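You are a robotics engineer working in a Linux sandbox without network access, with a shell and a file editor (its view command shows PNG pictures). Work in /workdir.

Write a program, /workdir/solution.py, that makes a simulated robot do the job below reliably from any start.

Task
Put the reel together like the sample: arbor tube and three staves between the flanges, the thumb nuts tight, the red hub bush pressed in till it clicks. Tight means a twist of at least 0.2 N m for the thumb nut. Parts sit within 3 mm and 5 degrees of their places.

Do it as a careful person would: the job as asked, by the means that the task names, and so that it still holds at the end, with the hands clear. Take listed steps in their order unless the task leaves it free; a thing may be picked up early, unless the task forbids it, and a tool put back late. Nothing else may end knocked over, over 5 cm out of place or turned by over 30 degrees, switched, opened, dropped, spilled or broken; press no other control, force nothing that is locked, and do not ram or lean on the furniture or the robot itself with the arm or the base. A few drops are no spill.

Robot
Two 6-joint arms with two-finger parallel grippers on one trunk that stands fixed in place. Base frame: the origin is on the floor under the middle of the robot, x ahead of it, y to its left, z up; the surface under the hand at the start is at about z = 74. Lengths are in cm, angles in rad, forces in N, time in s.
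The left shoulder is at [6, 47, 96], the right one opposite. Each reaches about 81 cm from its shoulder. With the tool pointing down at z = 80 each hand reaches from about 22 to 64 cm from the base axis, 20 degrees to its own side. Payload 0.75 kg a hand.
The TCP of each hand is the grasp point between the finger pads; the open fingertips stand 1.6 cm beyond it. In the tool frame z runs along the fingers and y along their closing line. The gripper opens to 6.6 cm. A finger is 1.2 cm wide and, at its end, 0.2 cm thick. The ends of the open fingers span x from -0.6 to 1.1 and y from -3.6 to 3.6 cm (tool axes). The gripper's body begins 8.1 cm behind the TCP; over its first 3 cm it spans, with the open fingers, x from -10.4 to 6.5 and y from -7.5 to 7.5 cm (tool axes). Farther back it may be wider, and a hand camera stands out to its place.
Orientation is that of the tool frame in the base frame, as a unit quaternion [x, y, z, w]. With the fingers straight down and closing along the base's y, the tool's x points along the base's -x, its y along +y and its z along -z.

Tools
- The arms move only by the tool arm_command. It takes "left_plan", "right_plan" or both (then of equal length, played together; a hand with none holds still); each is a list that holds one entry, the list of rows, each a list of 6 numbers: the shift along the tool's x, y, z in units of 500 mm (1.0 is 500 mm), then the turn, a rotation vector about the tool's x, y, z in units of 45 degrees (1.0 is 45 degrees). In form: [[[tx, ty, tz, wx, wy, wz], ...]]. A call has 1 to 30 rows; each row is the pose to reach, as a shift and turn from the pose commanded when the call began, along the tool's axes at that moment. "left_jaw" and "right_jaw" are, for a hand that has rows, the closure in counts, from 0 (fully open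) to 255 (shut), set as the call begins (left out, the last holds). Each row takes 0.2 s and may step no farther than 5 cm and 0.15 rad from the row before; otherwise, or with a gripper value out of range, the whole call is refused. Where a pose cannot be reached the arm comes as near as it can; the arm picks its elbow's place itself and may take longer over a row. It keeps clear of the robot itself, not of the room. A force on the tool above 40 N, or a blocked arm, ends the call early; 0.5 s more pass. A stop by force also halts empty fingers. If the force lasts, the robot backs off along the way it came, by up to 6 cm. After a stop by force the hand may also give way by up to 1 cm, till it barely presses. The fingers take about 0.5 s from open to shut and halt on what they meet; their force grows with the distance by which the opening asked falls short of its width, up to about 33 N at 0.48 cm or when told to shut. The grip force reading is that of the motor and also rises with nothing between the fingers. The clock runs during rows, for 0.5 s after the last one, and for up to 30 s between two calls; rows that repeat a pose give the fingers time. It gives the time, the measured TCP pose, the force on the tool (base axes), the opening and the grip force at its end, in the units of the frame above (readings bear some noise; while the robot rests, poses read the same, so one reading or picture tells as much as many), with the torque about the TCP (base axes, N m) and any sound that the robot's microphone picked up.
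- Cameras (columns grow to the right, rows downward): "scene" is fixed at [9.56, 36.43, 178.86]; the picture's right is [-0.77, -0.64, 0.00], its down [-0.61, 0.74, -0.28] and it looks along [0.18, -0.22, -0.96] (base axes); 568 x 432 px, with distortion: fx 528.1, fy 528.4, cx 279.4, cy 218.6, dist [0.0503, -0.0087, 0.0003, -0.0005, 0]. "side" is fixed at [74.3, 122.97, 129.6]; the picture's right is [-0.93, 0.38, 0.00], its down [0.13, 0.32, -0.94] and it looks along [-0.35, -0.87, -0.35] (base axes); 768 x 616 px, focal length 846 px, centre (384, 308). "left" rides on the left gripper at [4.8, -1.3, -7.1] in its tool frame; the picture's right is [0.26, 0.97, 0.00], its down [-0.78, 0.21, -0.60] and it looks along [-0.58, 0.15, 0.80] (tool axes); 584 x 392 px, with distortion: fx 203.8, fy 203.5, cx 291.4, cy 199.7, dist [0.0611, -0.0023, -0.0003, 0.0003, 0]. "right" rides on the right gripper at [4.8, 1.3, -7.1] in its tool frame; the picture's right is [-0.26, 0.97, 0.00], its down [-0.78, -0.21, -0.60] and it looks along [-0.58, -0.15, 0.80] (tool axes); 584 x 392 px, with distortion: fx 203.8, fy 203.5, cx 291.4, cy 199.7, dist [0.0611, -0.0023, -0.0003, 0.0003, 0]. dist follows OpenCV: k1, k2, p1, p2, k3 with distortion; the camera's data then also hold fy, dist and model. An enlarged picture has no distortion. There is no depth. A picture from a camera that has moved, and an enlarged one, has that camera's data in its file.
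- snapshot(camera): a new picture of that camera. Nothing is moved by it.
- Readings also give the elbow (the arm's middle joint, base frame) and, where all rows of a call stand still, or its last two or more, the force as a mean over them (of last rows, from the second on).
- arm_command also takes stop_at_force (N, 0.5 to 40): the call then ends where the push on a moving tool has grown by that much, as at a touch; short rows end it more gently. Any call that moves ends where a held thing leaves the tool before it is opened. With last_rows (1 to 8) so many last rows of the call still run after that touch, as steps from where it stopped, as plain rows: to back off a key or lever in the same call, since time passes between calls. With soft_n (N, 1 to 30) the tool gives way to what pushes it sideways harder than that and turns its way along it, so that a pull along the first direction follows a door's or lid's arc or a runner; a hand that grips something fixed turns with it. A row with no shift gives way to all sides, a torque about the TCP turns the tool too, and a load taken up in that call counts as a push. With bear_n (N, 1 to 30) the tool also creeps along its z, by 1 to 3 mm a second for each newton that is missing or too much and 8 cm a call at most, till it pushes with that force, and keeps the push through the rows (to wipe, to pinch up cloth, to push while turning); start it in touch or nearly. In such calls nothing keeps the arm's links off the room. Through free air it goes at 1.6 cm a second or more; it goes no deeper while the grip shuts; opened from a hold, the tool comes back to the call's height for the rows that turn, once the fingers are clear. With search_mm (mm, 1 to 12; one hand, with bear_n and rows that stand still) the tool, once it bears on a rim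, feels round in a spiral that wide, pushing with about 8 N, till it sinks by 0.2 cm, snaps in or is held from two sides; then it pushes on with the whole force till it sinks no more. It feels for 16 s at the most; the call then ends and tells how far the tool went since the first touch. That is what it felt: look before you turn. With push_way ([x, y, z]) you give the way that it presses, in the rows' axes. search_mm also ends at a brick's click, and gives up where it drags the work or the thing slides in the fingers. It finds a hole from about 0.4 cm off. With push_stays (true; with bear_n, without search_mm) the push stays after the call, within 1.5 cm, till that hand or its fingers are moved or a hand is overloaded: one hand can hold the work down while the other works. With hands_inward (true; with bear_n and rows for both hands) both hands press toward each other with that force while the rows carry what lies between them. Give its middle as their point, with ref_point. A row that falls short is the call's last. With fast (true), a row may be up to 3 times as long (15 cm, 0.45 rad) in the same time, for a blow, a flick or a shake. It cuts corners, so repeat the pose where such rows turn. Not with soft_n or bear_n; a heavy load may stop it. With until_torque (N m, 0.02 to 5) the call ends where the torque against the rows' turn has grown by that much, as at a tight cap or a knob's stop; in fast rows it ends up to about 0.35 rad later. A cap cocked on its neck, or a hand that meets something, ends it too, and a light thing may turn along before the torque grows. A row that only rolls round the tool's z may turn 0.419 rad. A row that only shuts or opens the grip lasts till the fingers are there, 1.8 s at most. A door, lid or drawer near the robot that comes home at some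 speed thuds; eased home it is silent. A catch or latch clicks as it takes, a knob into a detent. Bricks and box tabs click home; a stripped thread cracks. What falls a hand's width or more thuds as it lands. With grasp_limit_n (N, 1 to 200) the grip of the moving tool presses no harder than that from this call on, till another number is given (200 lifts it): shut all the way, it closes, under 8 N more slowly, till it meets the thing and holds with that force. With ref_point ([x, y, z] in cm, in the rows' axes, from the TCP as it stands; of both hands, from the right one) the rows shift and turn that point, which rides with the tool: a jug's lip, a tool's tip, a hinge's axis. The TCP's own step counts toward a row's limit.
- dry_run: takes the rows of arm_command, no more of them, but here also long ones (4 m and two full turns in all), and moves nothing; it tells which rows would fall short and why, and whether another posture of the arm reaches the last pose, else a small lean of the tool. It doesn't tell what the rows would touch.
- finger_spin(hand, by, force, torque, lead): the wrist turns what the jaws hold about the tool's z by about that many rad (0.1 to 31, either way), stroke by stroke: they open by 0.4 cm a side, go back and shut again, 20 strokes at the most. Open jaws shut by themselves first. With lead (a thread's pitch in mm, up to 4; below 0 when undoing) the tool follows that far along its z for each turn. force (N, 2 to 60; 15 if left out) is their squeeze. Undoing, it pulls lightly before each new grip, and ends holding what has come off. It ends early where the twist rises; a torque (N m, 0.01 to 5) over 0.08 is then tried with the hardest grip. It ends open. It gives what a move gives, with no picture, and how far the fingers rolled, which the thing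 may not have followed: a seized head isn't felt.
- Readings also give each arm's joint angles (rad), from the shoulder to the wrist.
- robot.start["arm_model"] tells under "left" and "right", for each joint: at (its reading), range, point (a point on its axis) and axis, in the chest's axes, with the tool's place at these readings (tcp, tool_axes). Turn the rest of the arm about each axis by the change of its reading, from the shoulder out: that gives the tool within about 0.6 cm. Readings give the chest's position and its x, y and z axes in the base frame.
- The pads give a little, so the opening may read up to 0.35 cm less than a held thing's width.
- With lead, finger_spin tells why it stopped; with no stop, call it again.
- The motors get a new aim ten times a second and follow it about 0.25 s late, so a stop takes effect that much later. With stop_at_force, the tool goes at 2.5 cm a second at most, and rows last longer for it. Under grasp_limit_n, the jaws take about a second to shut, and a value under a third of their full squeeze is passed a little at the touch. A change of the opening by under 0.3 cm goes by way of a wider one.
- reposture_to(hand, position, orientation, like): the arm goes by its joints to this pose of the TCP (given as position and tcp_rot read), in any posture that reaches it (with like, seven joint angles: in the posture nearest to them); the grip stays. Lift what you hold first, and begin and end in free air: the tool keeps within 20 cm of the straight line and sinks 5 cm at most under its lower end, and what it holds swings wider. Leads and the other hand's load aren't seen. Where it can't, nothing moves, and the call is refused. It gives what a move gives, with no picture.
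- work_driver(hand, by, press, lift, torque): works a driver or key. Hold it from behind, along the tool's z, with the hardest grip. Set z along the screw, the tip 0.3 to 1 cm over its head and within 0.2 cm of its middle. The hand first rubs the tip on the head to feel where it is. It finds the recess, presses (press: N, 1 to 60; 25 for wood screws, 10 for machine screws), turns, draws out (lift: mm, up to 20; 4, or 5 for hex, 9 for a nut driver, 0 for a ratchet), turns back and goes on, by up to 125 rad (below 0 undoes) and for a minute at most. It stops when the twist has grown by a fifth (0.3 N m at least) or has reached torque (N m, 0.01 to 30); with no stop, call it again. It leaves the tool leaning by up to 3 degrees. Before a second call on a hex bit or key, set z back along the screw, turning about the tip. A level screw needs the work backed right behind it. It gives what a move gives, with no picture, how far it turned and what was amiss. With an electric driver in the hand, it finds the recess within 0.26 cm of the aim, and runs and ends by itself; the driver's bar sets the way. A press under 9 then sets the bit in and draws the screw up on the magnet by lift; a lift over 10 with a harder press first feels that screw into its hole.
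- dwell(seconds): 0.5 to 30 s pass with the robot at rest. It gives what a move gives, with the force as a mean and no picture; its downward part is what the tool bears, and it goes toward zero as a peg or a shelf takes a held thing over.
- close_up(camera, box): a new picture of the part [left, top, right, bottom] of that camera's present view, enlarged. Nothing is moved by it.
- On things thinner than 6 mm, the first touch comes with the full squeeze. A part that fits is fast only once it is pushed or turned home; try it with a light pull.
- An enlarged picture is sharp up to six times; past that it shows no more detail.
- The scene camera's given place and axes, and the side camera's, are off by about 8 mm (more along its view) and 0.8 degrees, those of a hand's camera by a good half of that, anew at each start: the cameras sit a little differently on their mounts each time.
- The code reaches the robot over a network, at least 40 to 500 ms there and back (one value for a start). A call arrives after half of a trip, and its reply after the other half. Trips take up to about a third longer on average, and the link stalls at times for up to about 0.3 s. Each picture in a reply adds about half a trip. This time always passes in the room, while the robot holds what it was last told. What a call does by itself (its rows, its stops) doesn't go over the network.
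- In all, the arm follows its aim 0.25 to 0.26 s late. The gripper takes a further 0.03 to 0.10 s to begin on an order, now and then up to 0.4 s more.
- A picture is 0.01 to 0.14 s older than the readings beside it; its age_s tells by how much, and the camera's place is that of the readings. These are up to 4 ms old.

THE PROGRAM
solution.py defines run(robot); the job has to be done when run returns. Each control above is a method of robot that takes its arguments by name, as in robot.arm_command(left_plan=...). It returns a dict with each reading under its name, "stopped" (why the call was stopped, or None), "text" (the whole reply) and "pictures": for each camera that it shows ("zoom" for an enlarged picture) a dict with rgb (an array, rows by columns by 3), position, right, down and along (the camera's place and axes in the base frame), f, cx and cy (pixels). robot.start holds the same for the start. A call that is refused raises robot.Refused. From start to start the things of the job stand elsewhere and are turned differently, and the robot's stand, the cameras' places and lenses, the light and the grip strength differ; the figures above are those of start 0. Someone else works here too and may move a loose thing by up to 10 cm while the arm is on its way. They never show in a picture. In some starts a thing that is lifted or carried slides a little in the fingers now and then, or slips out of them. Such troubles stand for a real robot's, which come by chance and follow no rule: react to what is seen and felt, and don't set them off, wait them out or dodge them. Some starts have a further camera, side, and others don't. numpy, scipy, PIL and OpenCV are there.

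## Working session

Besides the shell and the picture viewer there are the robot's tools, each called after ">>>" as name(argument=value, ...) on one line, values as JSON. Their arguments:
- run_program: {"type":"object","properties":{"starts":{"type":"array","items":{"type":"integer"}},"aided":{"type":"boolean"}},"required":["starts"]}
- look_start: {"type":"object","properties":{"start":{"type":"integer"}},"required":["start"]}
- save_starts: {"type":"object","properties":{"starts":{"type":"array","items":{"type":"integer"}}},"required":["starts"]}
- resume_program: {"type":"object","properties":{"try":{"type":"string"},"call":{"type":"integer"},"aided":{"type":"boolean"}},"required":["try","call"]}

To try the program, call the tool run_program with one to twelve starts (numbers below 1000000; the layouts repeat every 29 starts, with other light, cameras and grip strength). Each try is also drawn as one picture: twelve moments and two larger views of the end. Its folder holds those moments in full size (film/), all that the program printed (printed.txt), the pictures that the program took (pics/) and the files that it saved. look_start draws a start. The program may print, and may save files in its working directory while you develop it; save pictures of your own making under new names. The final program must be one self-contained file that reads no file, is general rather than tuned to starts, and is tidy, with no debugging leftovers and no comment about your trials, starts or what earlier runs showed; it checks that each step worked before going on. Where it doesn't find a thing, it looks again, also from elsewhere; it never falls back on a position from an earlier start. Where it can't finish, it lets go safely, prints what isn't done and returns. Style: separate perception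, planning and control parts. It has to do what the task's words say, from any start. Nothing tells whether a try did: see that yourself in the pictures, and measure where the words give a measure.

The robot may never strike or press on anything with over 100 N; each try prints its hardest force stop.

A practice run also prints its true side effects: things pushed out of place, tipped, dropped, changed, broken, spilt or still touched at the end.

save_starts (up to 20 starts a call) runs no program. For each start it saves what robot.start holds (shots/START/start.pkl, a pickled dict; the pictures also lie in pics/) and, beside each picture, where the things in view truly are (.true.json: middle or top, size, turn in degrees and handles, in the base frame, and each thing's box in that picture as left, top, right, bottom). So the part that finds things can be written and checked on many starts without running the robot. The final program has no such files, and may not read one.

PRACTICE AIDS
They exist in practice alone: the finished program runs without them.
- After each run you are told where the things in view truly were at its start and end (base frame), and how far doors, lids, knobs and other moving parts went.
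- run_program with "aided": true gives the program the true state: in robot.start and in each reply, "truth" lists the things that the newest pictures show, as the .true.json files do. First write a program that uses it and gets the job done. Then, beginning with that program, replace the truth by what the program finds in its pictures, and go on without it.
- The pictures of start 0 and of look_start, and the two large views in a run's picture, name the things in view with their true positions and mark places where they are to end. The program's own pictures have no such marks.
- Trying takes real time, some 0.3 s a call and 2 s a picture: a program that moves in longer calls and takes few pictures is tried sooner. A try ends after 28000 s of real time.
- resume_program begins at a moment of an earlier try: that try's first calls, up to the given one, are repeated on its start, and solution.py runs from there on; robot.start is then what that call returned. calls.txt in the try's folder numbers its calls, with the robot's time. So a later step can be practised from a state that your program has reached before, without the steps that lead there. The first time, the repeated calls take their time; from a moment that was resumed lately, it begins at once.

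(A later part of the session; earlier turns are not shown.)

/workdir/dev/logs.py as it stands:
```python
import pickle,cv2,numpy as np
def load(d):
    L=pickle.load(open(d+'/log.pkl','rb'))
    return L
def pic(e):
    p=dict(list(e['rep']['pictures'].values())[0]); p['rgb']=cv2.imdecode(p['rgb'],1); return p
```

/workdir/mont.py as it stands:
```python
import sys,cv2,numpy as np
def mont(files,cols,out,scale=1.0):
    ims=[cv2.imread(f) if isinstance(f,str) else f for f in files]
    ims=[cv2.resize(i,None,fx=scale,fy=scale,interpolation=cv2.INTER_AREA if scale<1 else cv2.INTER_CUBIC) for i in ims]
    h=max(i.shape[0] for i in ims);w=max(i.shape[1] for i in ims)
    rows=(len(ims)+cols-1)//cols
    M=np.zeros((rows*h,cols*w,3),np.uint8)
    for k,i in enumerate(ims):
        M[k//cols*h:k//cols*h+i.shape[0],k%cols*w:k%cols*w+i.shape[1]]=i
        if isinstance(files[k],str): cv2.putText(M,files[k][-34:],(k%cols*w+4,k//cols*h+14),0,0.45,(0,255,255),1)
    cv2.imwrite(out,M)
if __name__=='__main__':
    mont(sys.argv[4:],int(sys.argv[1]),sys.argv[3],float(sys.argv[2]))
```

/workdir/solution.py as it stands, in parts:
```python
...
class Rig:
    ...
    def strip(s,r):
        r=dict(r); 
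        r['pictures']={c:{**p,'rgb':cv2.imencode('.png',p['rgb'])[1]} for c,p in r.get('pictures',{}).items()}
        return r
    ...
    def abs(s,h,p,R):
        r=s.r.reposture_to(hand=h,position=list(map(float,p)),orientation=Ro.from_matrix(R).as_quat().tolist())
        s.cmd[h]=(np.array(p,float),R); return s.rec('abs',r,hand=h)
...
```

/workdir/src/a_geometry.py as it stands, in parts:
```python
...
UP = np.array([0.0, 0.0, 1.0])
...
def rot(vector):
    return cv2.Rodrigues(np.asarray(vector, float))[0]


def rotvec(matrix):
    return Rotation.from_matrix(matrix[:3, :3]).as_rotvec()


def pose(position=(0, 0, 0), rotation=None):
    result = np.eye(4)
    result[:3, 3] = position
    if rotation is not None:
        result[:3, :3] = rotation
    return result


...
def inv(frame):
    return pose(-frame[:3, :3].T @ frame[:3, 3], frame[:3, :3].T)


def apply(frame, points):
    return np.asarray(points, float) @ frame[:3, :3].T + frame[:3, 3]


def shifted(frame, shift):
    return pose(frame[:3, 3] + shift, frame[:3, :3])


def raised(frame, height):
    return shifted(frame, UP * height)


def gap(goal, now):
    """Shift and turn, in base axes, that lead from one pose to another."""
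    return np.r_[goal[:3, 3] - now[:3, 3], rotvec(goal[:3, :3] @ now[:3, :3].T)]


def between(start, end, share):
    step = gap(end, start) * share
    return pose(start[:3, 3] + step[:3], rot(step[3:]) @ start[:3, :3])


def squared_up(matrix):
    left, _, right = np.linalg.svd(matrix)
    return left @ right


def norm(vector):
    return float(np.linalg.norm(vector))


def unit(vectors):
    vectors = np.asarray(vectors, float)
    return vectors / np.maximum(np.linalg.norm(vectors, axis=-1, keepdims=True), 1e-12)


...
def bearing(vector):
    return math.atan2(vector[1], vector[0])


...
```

```bash
cd /workdir
cat > src/e_arm.py <<'E'
from a_geometry import *
# ======================================================================
# Control: one arm
# ======================================================================

JOINTS = [0, 1, 3, 4, 5, 6]
FULL_OPENING = 6.6


class Trouble(Exception):
    """A step did not work out."""


class Linkage:
    """Kinematics of one arm, from the model that the robot gives."""

    def __init__(self, model, chest):
        self.at, self.limits = np.array(model["at"])[JOINTS], np.array(model["range"])[JOINTS]
        self.points = apply(chest, np.array(model["point"])[JOINTS])
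        self.axes = unit(np.array(model["axis"])[JOINTS] @ chest[:3, :3].T)
        self.tool = chest @ pose(model["tcp"], squared_up(np.array(model["tool_axes"]).T))
        self.shoulder = self.points[1]
        self.stretch = norm(self.points[2] - self.points[1]) + norm(self.points[4] - self.points[2])
        self.hand_length = norm(self.tool[:3, 3] - self.points[4])

    def frames(self, joints):
        """The tool's pose, and a point on and the direction of each joint's axis."""
        turn, shift = np.eye(3), np.zeros(3)
        points, axes = np.empty((6, 3)), np.empty((6, 3))
        for i in range(6):
            points[i], axes[i] = turn @ self.points[i] + shift, turn @ self.axes[i]
            turn = turn @ rot(self.axes[i] * (joints[i] - self.at[i]))
            shift = points[i] - turn @ self.points[i]
        return pose(shift, turn) @ self.tool, points, axes

    def forward(self, joints):
        return self.frames(joints)[0]

    def jacobian(self, joints, point=(0, 0, 0)):
        tool, points, axes = self.frames(joints)
        return tool, np.r_[np.cross(axes, apply(tool, point) - points).T, axes.T]

    def slack(self, tool):
        """How much farther the wrist could be from the shoulder."""
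        return self.stretch - norm(tool[:3, 3] - self.hand_length * tool[:3, 2] - self.shoulder)

    def inverse(self, goal, seed):
        joints = np.array(seed, float)
        for _ in range(40):
            tool, jacobian = self.jacobian(joints)
            step = np.linalg.solve(jacobian.T @ jacobian + 1e-6 * np.eye(6), jacobian.T @ gap(goal, tool))
            joints += step * min(1, 0.3 / max(np.abs(step).max(), 1e-9))
            if np.abs(step).max() < 1e-4:
                return joints
        raise Trouble("a pose is out of reach")

    def burden(self, joints):
        """Rough torques on the joints in N m: from the arm's own weight, and from 1 N at the tool."""
        tool, points, axes = self.frames(joints)
        places = np.array([(points[1] + points[2]) / 2, points[2], points[3], points[4], points[5], tool[:3, 3]])
        levers = ((places[None] - points[:, None]) * np.cross(axes, UP)[:, None]).sum(2) / 100
        carried = np.arange(5) >= np.array([0, 0, 2, 4, 4, 5])[:, None]
        return (levers[:, :5] * carried) @ [4, 6, 4, 2, 7], levers[:, 5]


class Servo:
    """Drives the joints' readings to given values in spite of sag and friction.

    A joint only moves once its command leads it by the width of its friction band; the edges of
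    each band are learnt from where the joint comes to rest.
    """

    BAND = np.array([5.5, 14.0, 11.0, 3.0, 6.0, 8.5]) / 1000
    SAG = np.array([0, 2.6, 3.3, 0, 0, 0]) / 1000
    GIVE = np.array([0, 7.0, 8.0, 12.0, 20.0, 0]) / 1000

    def __init__(self, robot, side):
        start = robot.start
        self.robot, self.side = robot, side
        chest = pose(start["chest position"], squared_up(np.array(start["chest axes"]).T))
        self.linkage = Linkage(start["arm_model"][side], chest)
        self.edge_shifts = np.zeros((2, 6))
        self.load = 0.0
        self.take(start)
        self.command = self.linkage.forward(self.joints - self.lag(self.joints, np.zeros(6)))

    def take(self, reply):
        self.reply = reply
        self.read = pose(self.reading("position"), Rotation.from_quat(self.reading("tcp_rot")).as_matrix())
        self.joints = self.refined(self.read, np.array(self.reading("joint angles"))[JOINTS])

    def reading(self, name):
        return self.reply[f"{self.side}_{name}"]

    def refined(self, tool, joints):
        """Joint angles near the given ones that account for a read pose."""
        now, jacobian = self.linkage.jacobian(joints)
        scale = np.array([1, 1, 1, 20, 20, 20.0])[:, None] / 0.012
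        weighted = jacobian * scale
        return joints + np.linalg.solve(weighted.T @ weighted + np.eye(6) / 0.01 ** 2,
                                        weighted.T @ (gap(tool, now) * scale[:, 0]))

    def lag(self, joints, sense):
        """Reading less command for joints that move in the given sense (-1 to 1)."""
        own, carried = self.linkage.burden(joints)
        falling, rising = self.edge_shifts
        return (own * self.SAG + carried * self.load * self.GIVE - sense * self.BAND
                + (1 + sense) / 2 * rising + (1 - sense) / 2 * falling)

    def send(self, commands, jaw=None, **options):
        """Plays tool poses as rows; tells whether they all ran."""
        for first in range(0, len(commands), 30):
            batch = commands[first:first + 30]
            steps = [inv(self.command) @ command for command in batch]
            arguments = {f"{self.side}_plan": [[np.r_[step[:3, 3] / 50, rotvec(step) * 4 / math.pi].tolist()
                                                for step in steps]], **options}
            if jaw is not None:
                arguments[f"{self.side}_jaw"] = jaw
            self.take(self.robot.arm_command(**arguments))
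            self.command = batch[-1]
            if self.reply["stopped"]:
                self.command = self.read
                return False
        return True

    def follow(self, path, learn=True, **options):
        """Moves through joint readings, one a row, and leaves each joint in the middle of its band."""
        start = previous = self.joints
        sense, commands = np.zeros(6), []
        for joints in path:
            sense = np.clip(sense + (joints - previous) / 0.0004, -1, 1)
            commands.append(joints - self.lag(joints, sense))
            previous = joints
        commands += [commands[-1]] * 2 + [previous - self.lag(previous, np.zeros(6))]
        done = self.send([self.linkage.forward(command) for command in commands], **options)
        if done and learn:
            self.learn(start, previous, sense)
        return done

    def learn(self, start, goal, sense):
        for j in np.flatnonzero(np.abs(sense) == 1):
            error = self.joints[j] - goal[j]
            if abs(self.joints[j] - start[j]) < 0.3 * abs(goal[j] - start[j]):
                error -= sense[j] * 0.15 * self.BAND[j]
            self.edge_shifts[int(sense[j] > 0), j] += 0.8 * error
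E
cat > build.py <<'E'
import sys,re,glob
def join(files):
    out=[]
    for f in files:
        s=open(f).read()
        s=re.sub(r'^from [a-z]_\w+ import \*\n','',s,flags=re.M)
        out.append(s.strip('\n'))
    return '\n\n\n'.join(out)+'\n'
open('/workdir/solution.py','w').write(join(sorted(glob.glob('/workdir/src/?_*.py'))+sys.argv[1:]))
E
cat > dev/exp3.py <<'E'
import pickle
np.set_printoptions(precision=2,suppress=True,linewidth=200)
DOWN=np.diag([-1.,1,-1])
def line(s,goal,speed=2.0,**k):
    a=s.linkage.forward(s.joints); g=gap(goal,a); n=int(max(norm(g[:3])/speed,norm(g[3:])/0.07))+1
    q=s.joints;P=[]
    for i in range(1,n+1):
        u=i/n; q=s.linkage.inverse(between(a,goal,u*u*(3-2*u)),q);P.append(q)
    s.follow(P,**k); return P[-1]
def run(robot):
    rng=np.random.default_rng(0)
    s=Servo(robot,'right'); l=Servo(robot,'left')
    line(l,pose((35,50,104),DOWN))
    g0=pose((42,-14,90),rot(UP*0.7)@DOWN); q=line(s,g0)
    m=lambda v:(np.array(v)*1000).round(1)
    print('arr',m(s.joints-q))
    for k in range(6):
        q0=s.joints; s.send([s.command]*3); print('noop',m(s.joints-q0))
    for t in range(7):
        goal=shifted(g0,rng.normal(size=3)*[2,2,1]); q=line(s,goal)
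        for it in range(4):
            e=gap(goal,s.read); print(t,it,m(s.joints-q),e[:3],m(e[3:]))
            if it==3: break
            d=q-s.joints; d[abs(d)<np.array([0.5,0.8,0.8,1,1,2])/1000]=0
            s.follow([s.joints+d])
        print('edges',m(s.edge_shifts).tolist())
    for dz in (0.3,0.6,1,1.5,2.5,4):
        g=raised(goal,-dz); q=line(s,g,0.4); print('down',dz,m(s.joints-q),gap(g,s.read)[:3])
    pics=[]
    line(s,pose((35,-40,100),DOWN))
    cam=robot.start['pictures']['side']; C=pose(cam['position'],np.c_[cam['right'],cam['down'],cam['along']])
    P=np.array([48,35,112.]); az=bearing(P-C[:3,3])
    for a,j in ((math.pi,0),(math.pi/2,0),(math.pi*0.75,150),(math.pi*1.5,150)):
        R=rot(UP*(az+a))@DOWN
        line(l,between(l.read,pose(P,R),0.5)); line(l,pose(P,R),jaw=j)
        for off,half in ((5,15),(1,5)):
            c=apply(inv(C),P+UP*off); u,v=c[:2]/c[2]*cam['f']+[cam['cx'],cam['cy']]; h=half*cam['f']/c[2]
            box=np.clip([u-h,v-h,u+h,v+h],0,[768,616,768,616]).tolist()
            try: pics.append((robot.close_up(camera='side',box=box)['pictures']['zoom'],l.read,l.reading('grip_width')))
            except robot.Refused as e: print(e,box)
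    pickle.dump(pics,open('grip.pkl','wb'))
E
sed -i 's/P=np.array(\[48,35,112.\])/P=np.array([42,18,97.])/' dev/exp3.py
python3 build.py dev/exp3.py
```

```text
(no output)
```

>>> run_program(starts=[9])

```text
start 9: the program ran to its end; ended at 97 s after 59 calls; force stops 0; side effects: none; picture: runs/008_start9/film.png
truly, at the start (base frame, cm): lower reel flange middle [52.1, -6.6, 78.6], turned -107.0 degrees; arbor tube middle [34.1, -15.2, 77.6], turned -112.0 degrees; upper reel flange middle [49.8, 22.1, 75.3], turned -107.0 degrees; barrel stave middle [59.7, -27.5, 77.0], turned -88.0 degrees; barrel stave middle [59.5, -35.1, 77.0], turned -84.0 degrees; barrel stave middle [51.7, -50.3, 77.0], turned -12.0 degrees; hub bush middle [34.3, 3.1, 75.2], turned -117.0 degrees; thumb nut middle [37.3, -29.0, 75.2], turned -85.0 degrees; thumb nut middle [44.0, -30.2, 75.2], turned -73.0 degrees; thumb nut middle [39.6, -46.4, 75.2], turned -103.0 degrees
truly, at the end (base frame, cm): lower reel flange middle [52.1, -6.6, 78.6], turned -107.0 degrees; arbor tube middle [34.1, -15.2, 77.6], turned -112.0 degrees; upper reel flange middle [49.8, 22.1, 75.3], turned -107.0 degrees; barrel stave middle [59.7, -27.5, 77.0], turned -88.0 degrees; barrel stave middle [59.5, -35.1, 77.0], turned -84.0 degrees; barrel stave middle [51.7, -50.3, 77.0], turned -12.0 degrees; hub bush middle [34.3, 3.1, 75.2], turned -117.0 degrees; thumb nut middle [37.3, -29.0, 75.2], turned -85.0 degrees; thumb nut middle [44.0, -30.2, 75.2], turned -73.0 degrees; thumb nut middle [39.6, -46.4, 75.2], turned -103.0 degrees
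0.7  1.9 -2.3]
1 1 [ 2.1 -1.6  2.1 -3.9  1.   2.8] [ 0.07  0.03 -0.02] [ 3.8  1.4 -0.4]
1 2 [-2.4 -0.3  2.  -0.5  2.8 -4.6] [-0.    0.17  0.04] [ 3.3 -3.1 -2.3]
1 3 [-2.3 -0.2  0.4 -0.  -0.2 -2.8] [-0.07  0.09  0.  ] [ 0.   0.  -0.4]
edges [[1.2, 2.8, 0.6, -0.3, -7.1, -8.9], [-2.0, 3.7, 2.8, 3.7, 4.5, -2.2]]
2 0 [ 3.7 -6.8 13.3 -0.3 -2.1  3.4] [0.33 0.04 0.04] [ 3.3 -3.1 -0.4]
2 1 [-1.5  2.1 -3.9 -0.4 -4.5  0.7] [-0.19 -0.06 -0.  ] [-3.9  4.9  2.1]
2 2 [-1.6 -2.4  1.5 -0.4  5.4  0.6] [ 0.04  0.15 -0.08] [ 3.2 -3.1  2.1]
2 3 [  1.2   5.8 -12.8   0.    7.1   5.2] [-0.08 -0.16 -0.07] [0. 0. 4.]
edges [[-0.1, 0.9, -2.1, -0.3, -1.5, -8.3], [0.0, 4.6, 4.0, 3.7, 3.5, 0.5]]
3 0 [ 1.3 -0.1 -2.6  0.9  4.6  5. ] [ 0.06 -0.05 -0.08] [ 0.7 -1.9  4. ]
3 1 [ 1.7 -0.1  1.6 -0.8 -3.4  6. ] [ 0.03 -0.06  0.04] [-0.7  1.9  4. ]
3 2 [-1.4 -0.1 -6.8  1.4 -0.1  2.1] [-0.18 -0.12 -0.2 ] [-5.8  4.3  4. ]
3 3 [-0.8 -0.3 -1.5  2.   1.1 -8.3] [-0.02 -0.02 -0.06] [-1.9 -0.7 -6.8]
edges [[0.1, 0.8, -7.5, 1.3, -0.5, -7.5], [0.4, 4.6, 2.0, 3.7, 3.4, 4.4]]
4 0 [-0.5  3.2 -3.  -2.9 -1.1 -1.6] [-0.12 -0.02  0.06] [ 1.2  2.6 -2.3]
4 1 [-0.1 -4.1  3.7 -2.   1.4  0.2] [ 0.05  0.11 -0.09] [ 1.9  0.7 -0.4]
4 2 [-0.4 -1.5  2.9 -1.   1.2 -0.4] [0.05 0.1  0.01] [ 2.6 -1.2 -0.4]
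4 3 [-0.   4.6 -2.  -2.   2.8  0.4] [-0.01  0.04  0.15] [ 5.1 -2.4 -0.4]
edges [[0.1, 0.1, -5.5, -1.1, 2.5, -7.5], [0.0, 7.1, 2.5, -0.3, 4.5, 3.2]]
5 0 [-2.9  2.4  0.1  3.3  4.9  4.4] [0.04 0.13 0.11] [ 2.7 -7.5  8.4]
5 1 [-1.   3.  -1.6 -0.3  3.1 -1.4] [-0.01  0.06  0.09] [ 3.3 -3.1 -0.4]
5 2 [ -0.8  -2.6   2.   -0.2 -10.2  -1.2] [-0.14 -0.08 -0.07] [-7.2  8.  -0.4]
5 3 [ 1.9 -2.7  2.6  0.8  2.  -2.6] [ 0.15 -0.01 -0.06] [ 0.7 -1.9 -4.2]
edges [[-2.1, 2.1, -3.4, -1.3, -3.2, -5.1], [-0.6, 5.2, 4.1, 2.3, 10.0, 3.2]]
6 0 [ 1.   0.6 -2.7 -0.   2.1 -3.2] [ 0.01 -0.05 -0.05] [ 0.   0.  -4.2]
6 1 [ 1.4  0.2 -2.4  0.   2.2  3.5] [ 0.03 -0.06 -0.06] [0.  0.  2.1]
6 2 [ 1.4 -1.  -0.6  0.5 -7.3  0.8] [-0.07 -0.17 -0.07] [-6.5  6.1 -0.4]
6 3 [-1.8  0.8 -3.3  1.9  1.8  1.7] [-0.08  0.01 -0.06] [-1.9 -0.7  4. ]
edges [[-0.7, 2.1, -5.6, -1.3, -6.6, -4.4], [0.2, 6.3, 0.3, 2.3, 13.2, 3.4]]
down 0.3 [-1.6 -3.7 13.1  0.6 -3.1  0.3] [0.15 0.25 0.19]
down 0.6 [ 3.1 -1.8  5.3 -2.1  1.8  1.3] [0.2  0.04 0.06]
down 1 [ 1.3 -1.5  1.   0.8  2.4 -1.2] [ 0.1  -0.01 -0.05]
down 1.5 [ 0.8  5.  -7.8  3.8  1.2 -0.7] [-0.04 -0.19  0.03]
down 2.5 [ 0.6  3.8 -5.6 -0.2  6.3  0.3] [ 0.01 -0.02  0.03]
down 4 [-3.9 -3.2  6.2  0.3 -7.4 -1.8] [-0.13  0.15  0.01]
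```

```bash
cd /workdir; sed 's/  */ /g; s/\[ /[/g' runs/008*/printed.txt; python3 mont.py 3 0.85 view/a.png $(ls runs/008*/pics/*zoom.png | head -6)
```

```text
arr [-1.3 6.5 -3.5 2.7 -1.9 -7. ]
noop [-0.3 1.2 -2.1 0.8 2.7 -0.5]
noop [-0. -0.5 0.8 0. -0.3 -0. ]
noop [0.1 -0.2 0.4 0. -0.2 0.1]
noop [-0.1 -0.3 0.2 -0. 0.1 -0.1]
noop [0.1 -0.2 0.4 0. -0.2 0.1]
noop [0. 0. 0. 0. 0. 0.]
0 0 [1.7 2.1 -4. -1.2 4.4 -0.3] [0.03 -0.05 -0.01] [2.6 -1.2 -2.3]
0 1 [-2.2 0.5 1.6 3.1 -5.4 0.9] [-0.08 -0. 0.07] [-4.4 0.5 4. ]
0 2 [-0.8 1.1 0.5 0.8 0.2 2.9] [0. 0.04 0.07] [0.7 -1.9 4. ]
0 3 [1.5 1.1 2.7 -1.9 -3. -0.2] [0.04 -0.01 0.13] [1.9 0.7 -2.3]
edges [[-1.4, 4.7, -5.5, -0.3, -5.9, -5.8], [0.6, 5.2, 1.3, 4.7, 3.7, 0.0]]
1 0 [2.8 -2.3 1.9 -0.8 -1.4 0.7] [0.09 -0.08 -0.06] [-0.7 1.9 -2.3]
1 1 [2.1 -1.6 2.1 -3.9 1. 2.8] [0.07 0.03 -0.02] [3.8 1.4 -0.4]
1 2 [-2.4 -0.3 2. -0.5 2.8 -4.6] [-0. 0.17 0.04] [3.3 -3.1 -2.3]
1 3 [-2.3 -0.2 0.4 -0. -0.2 -2.8] [-0.07 0.09 0. ] [0. 0. -0.4]
edges [[1.2, 2.8, 0.6, -0.3, -7.1, -8.9], [-2.0, 3.7, 2.8, 3.7, 4.5, -2.2]]
2 0 [3.7 -6.8 13.3 -0.3 -2.1 3.4] [0.33 0.04 0.04] [3.3 -3.1 -0.4]
2 1 [-1.5 2.1 -3.9 -0.4 -4.5 0.7] [-0.19 -0.06 -0. ] [-3.9 4.9 2.1]
2 2 [-1.6 -2.4 1.5 -0.4 5.4 0.6] [0.04 0.15 -0.08] [3.2 -3.1 2.1]
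2 3 [1.2 5.8 -12.8 0. 7.1 5.2] [-0.08 -0.16 -0.07] [0. 0. 4.]
edges [[-0.1, 0.9, -2.1, -0.3, -1.5, -8.3], [0.0, 4.6, 4.0, 3.7, 3.5, 0.5]]
3 0 [1.3 -0.1 -2.6 0.9 4.6 5. ] [0.06 -0.05 -0.08] [0.7 -1.9 4. ]
3 1 [1.7 -0.1 1.6 -0.8 -3.4 6. ] [0.03 -0.06 0.04] [-0.7 1.9 4. ]
3 2 [-1.4 -0.1 -6.8 1.4 -0.1 2.1] [-0.18 -0.12 -0.2 ] [-5.8 4.3 4. ]
3 3 [-0.8 -0.3 -1.5 2. 1.1 -8.3] [-0.02 -0.02 -0.06] [-1.9 -0.7 -6.8]
edges [[0.1, 0.8, -7.5, 1.3, -0.5, -7.5], [0.4, 4.6, 2.0, 3.7, 3.4, 4.4]]
4 0 [-0.5 3.2 -3. -2.9 -1.1 -1.6] [-0.12 -0.02 0.06] [1.2 2.6 -2.3]
4 1 [-0.1 -4.1 3.7 -2. 1.4 0.2] [0.05 0.11 -0.09] [1.9 0.7 -0.4]
4 2 [-0.4 -1.5 2.9 -1. 1.2 -0.4] [0.05 0.1 0.01] [2.6 -1.2 -0.4]
4 3 [-0. 4.6 -2. -2. 2.8 0.4] [-0.01 0.04 0.15] [5.1 -2.4 -0.4]
edges [[0.1, 0.1, -5.5, -1.1, 2.5, -7.5], [0.0, 7.1, 2.5, -0.3, 4.5, 3.2]]
5 0 [-2.9 2.4 0.1 3.3 4.9 4.4] [0.04 0.13 0.11] [2.7 -7.5 8.4]
5 1 [-1. 3. -1.6 -0.3 3.1 -1.4] [-0.01 0.06 0.09] [3.3 -3.1 -0.4]
5 2 [-0.8 -2.6 2. -0.2 -10.2 -1.2] [-0.14 -0.08 -0.07] [-7.2 8. -0.4]
5 3 [1.9 -2.7 2.6 0.8 2. -2.6] [0.15 -0.01 -0.06] [0.7 -1.9 -4.2]
edges [[-2.1, 2.1, -3.4, -1.3, -3.2, -5.1], [-0.6, 5.2, 4.1, 2.3, 10.0, 3.2]]
6 0 [1. 0.6 -2.7 -0. 2.1 -3.2] [0.01 -0.05 -0.05] [0. 0. -4.2]
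6 1 [1.4 0.2 -2.4 0. 2.2 3.5] [0.03 -0.06 -0.06] [0. 0. 2.1]
6 2 [1.4 -1. -0.6 0.5 -7.3 0.8] [-0.07 -0.17 -0.07] [-6.5 6.1 -0.4]
6 3 [-1.8 0.8 -3.3 1.9 1.8 1.7] [-0.08 0.01 -0.06] [-1.9 -0.7 4. ]
edges [[-0.7, 2.1, -5.6, -1.3, -6.6, -4.4], [0.2, 6.3, 0.3, 2.3, 13.2, 3.4]]
down 0.3 [-1.6 -3.7 13.1 0.6 -3.1 0.3] [0.15 0.25 0.19]
down 0.6 [3.1 -1.8 5.3 -2.1 1.8 1.3] [0.2 0.04 0.06]
down 1 [1.3 -1.5 1. 0.8 2.4 -1.2] [0.1 -0.01 -0.05]
down 1.5 [0.8 5. -7.8 3.8 1.2 -0.7] [-0.04 -0.19 0.03]
down 2.5 [0.6 3.8 -5.6 -0.2 6.3 0.3] [0.01 -0.02 0.03]
down 4 [-3.9 -3.2 6.2 0.3 -7.4 -1.8] [-0.13 0.15 0.01]
```

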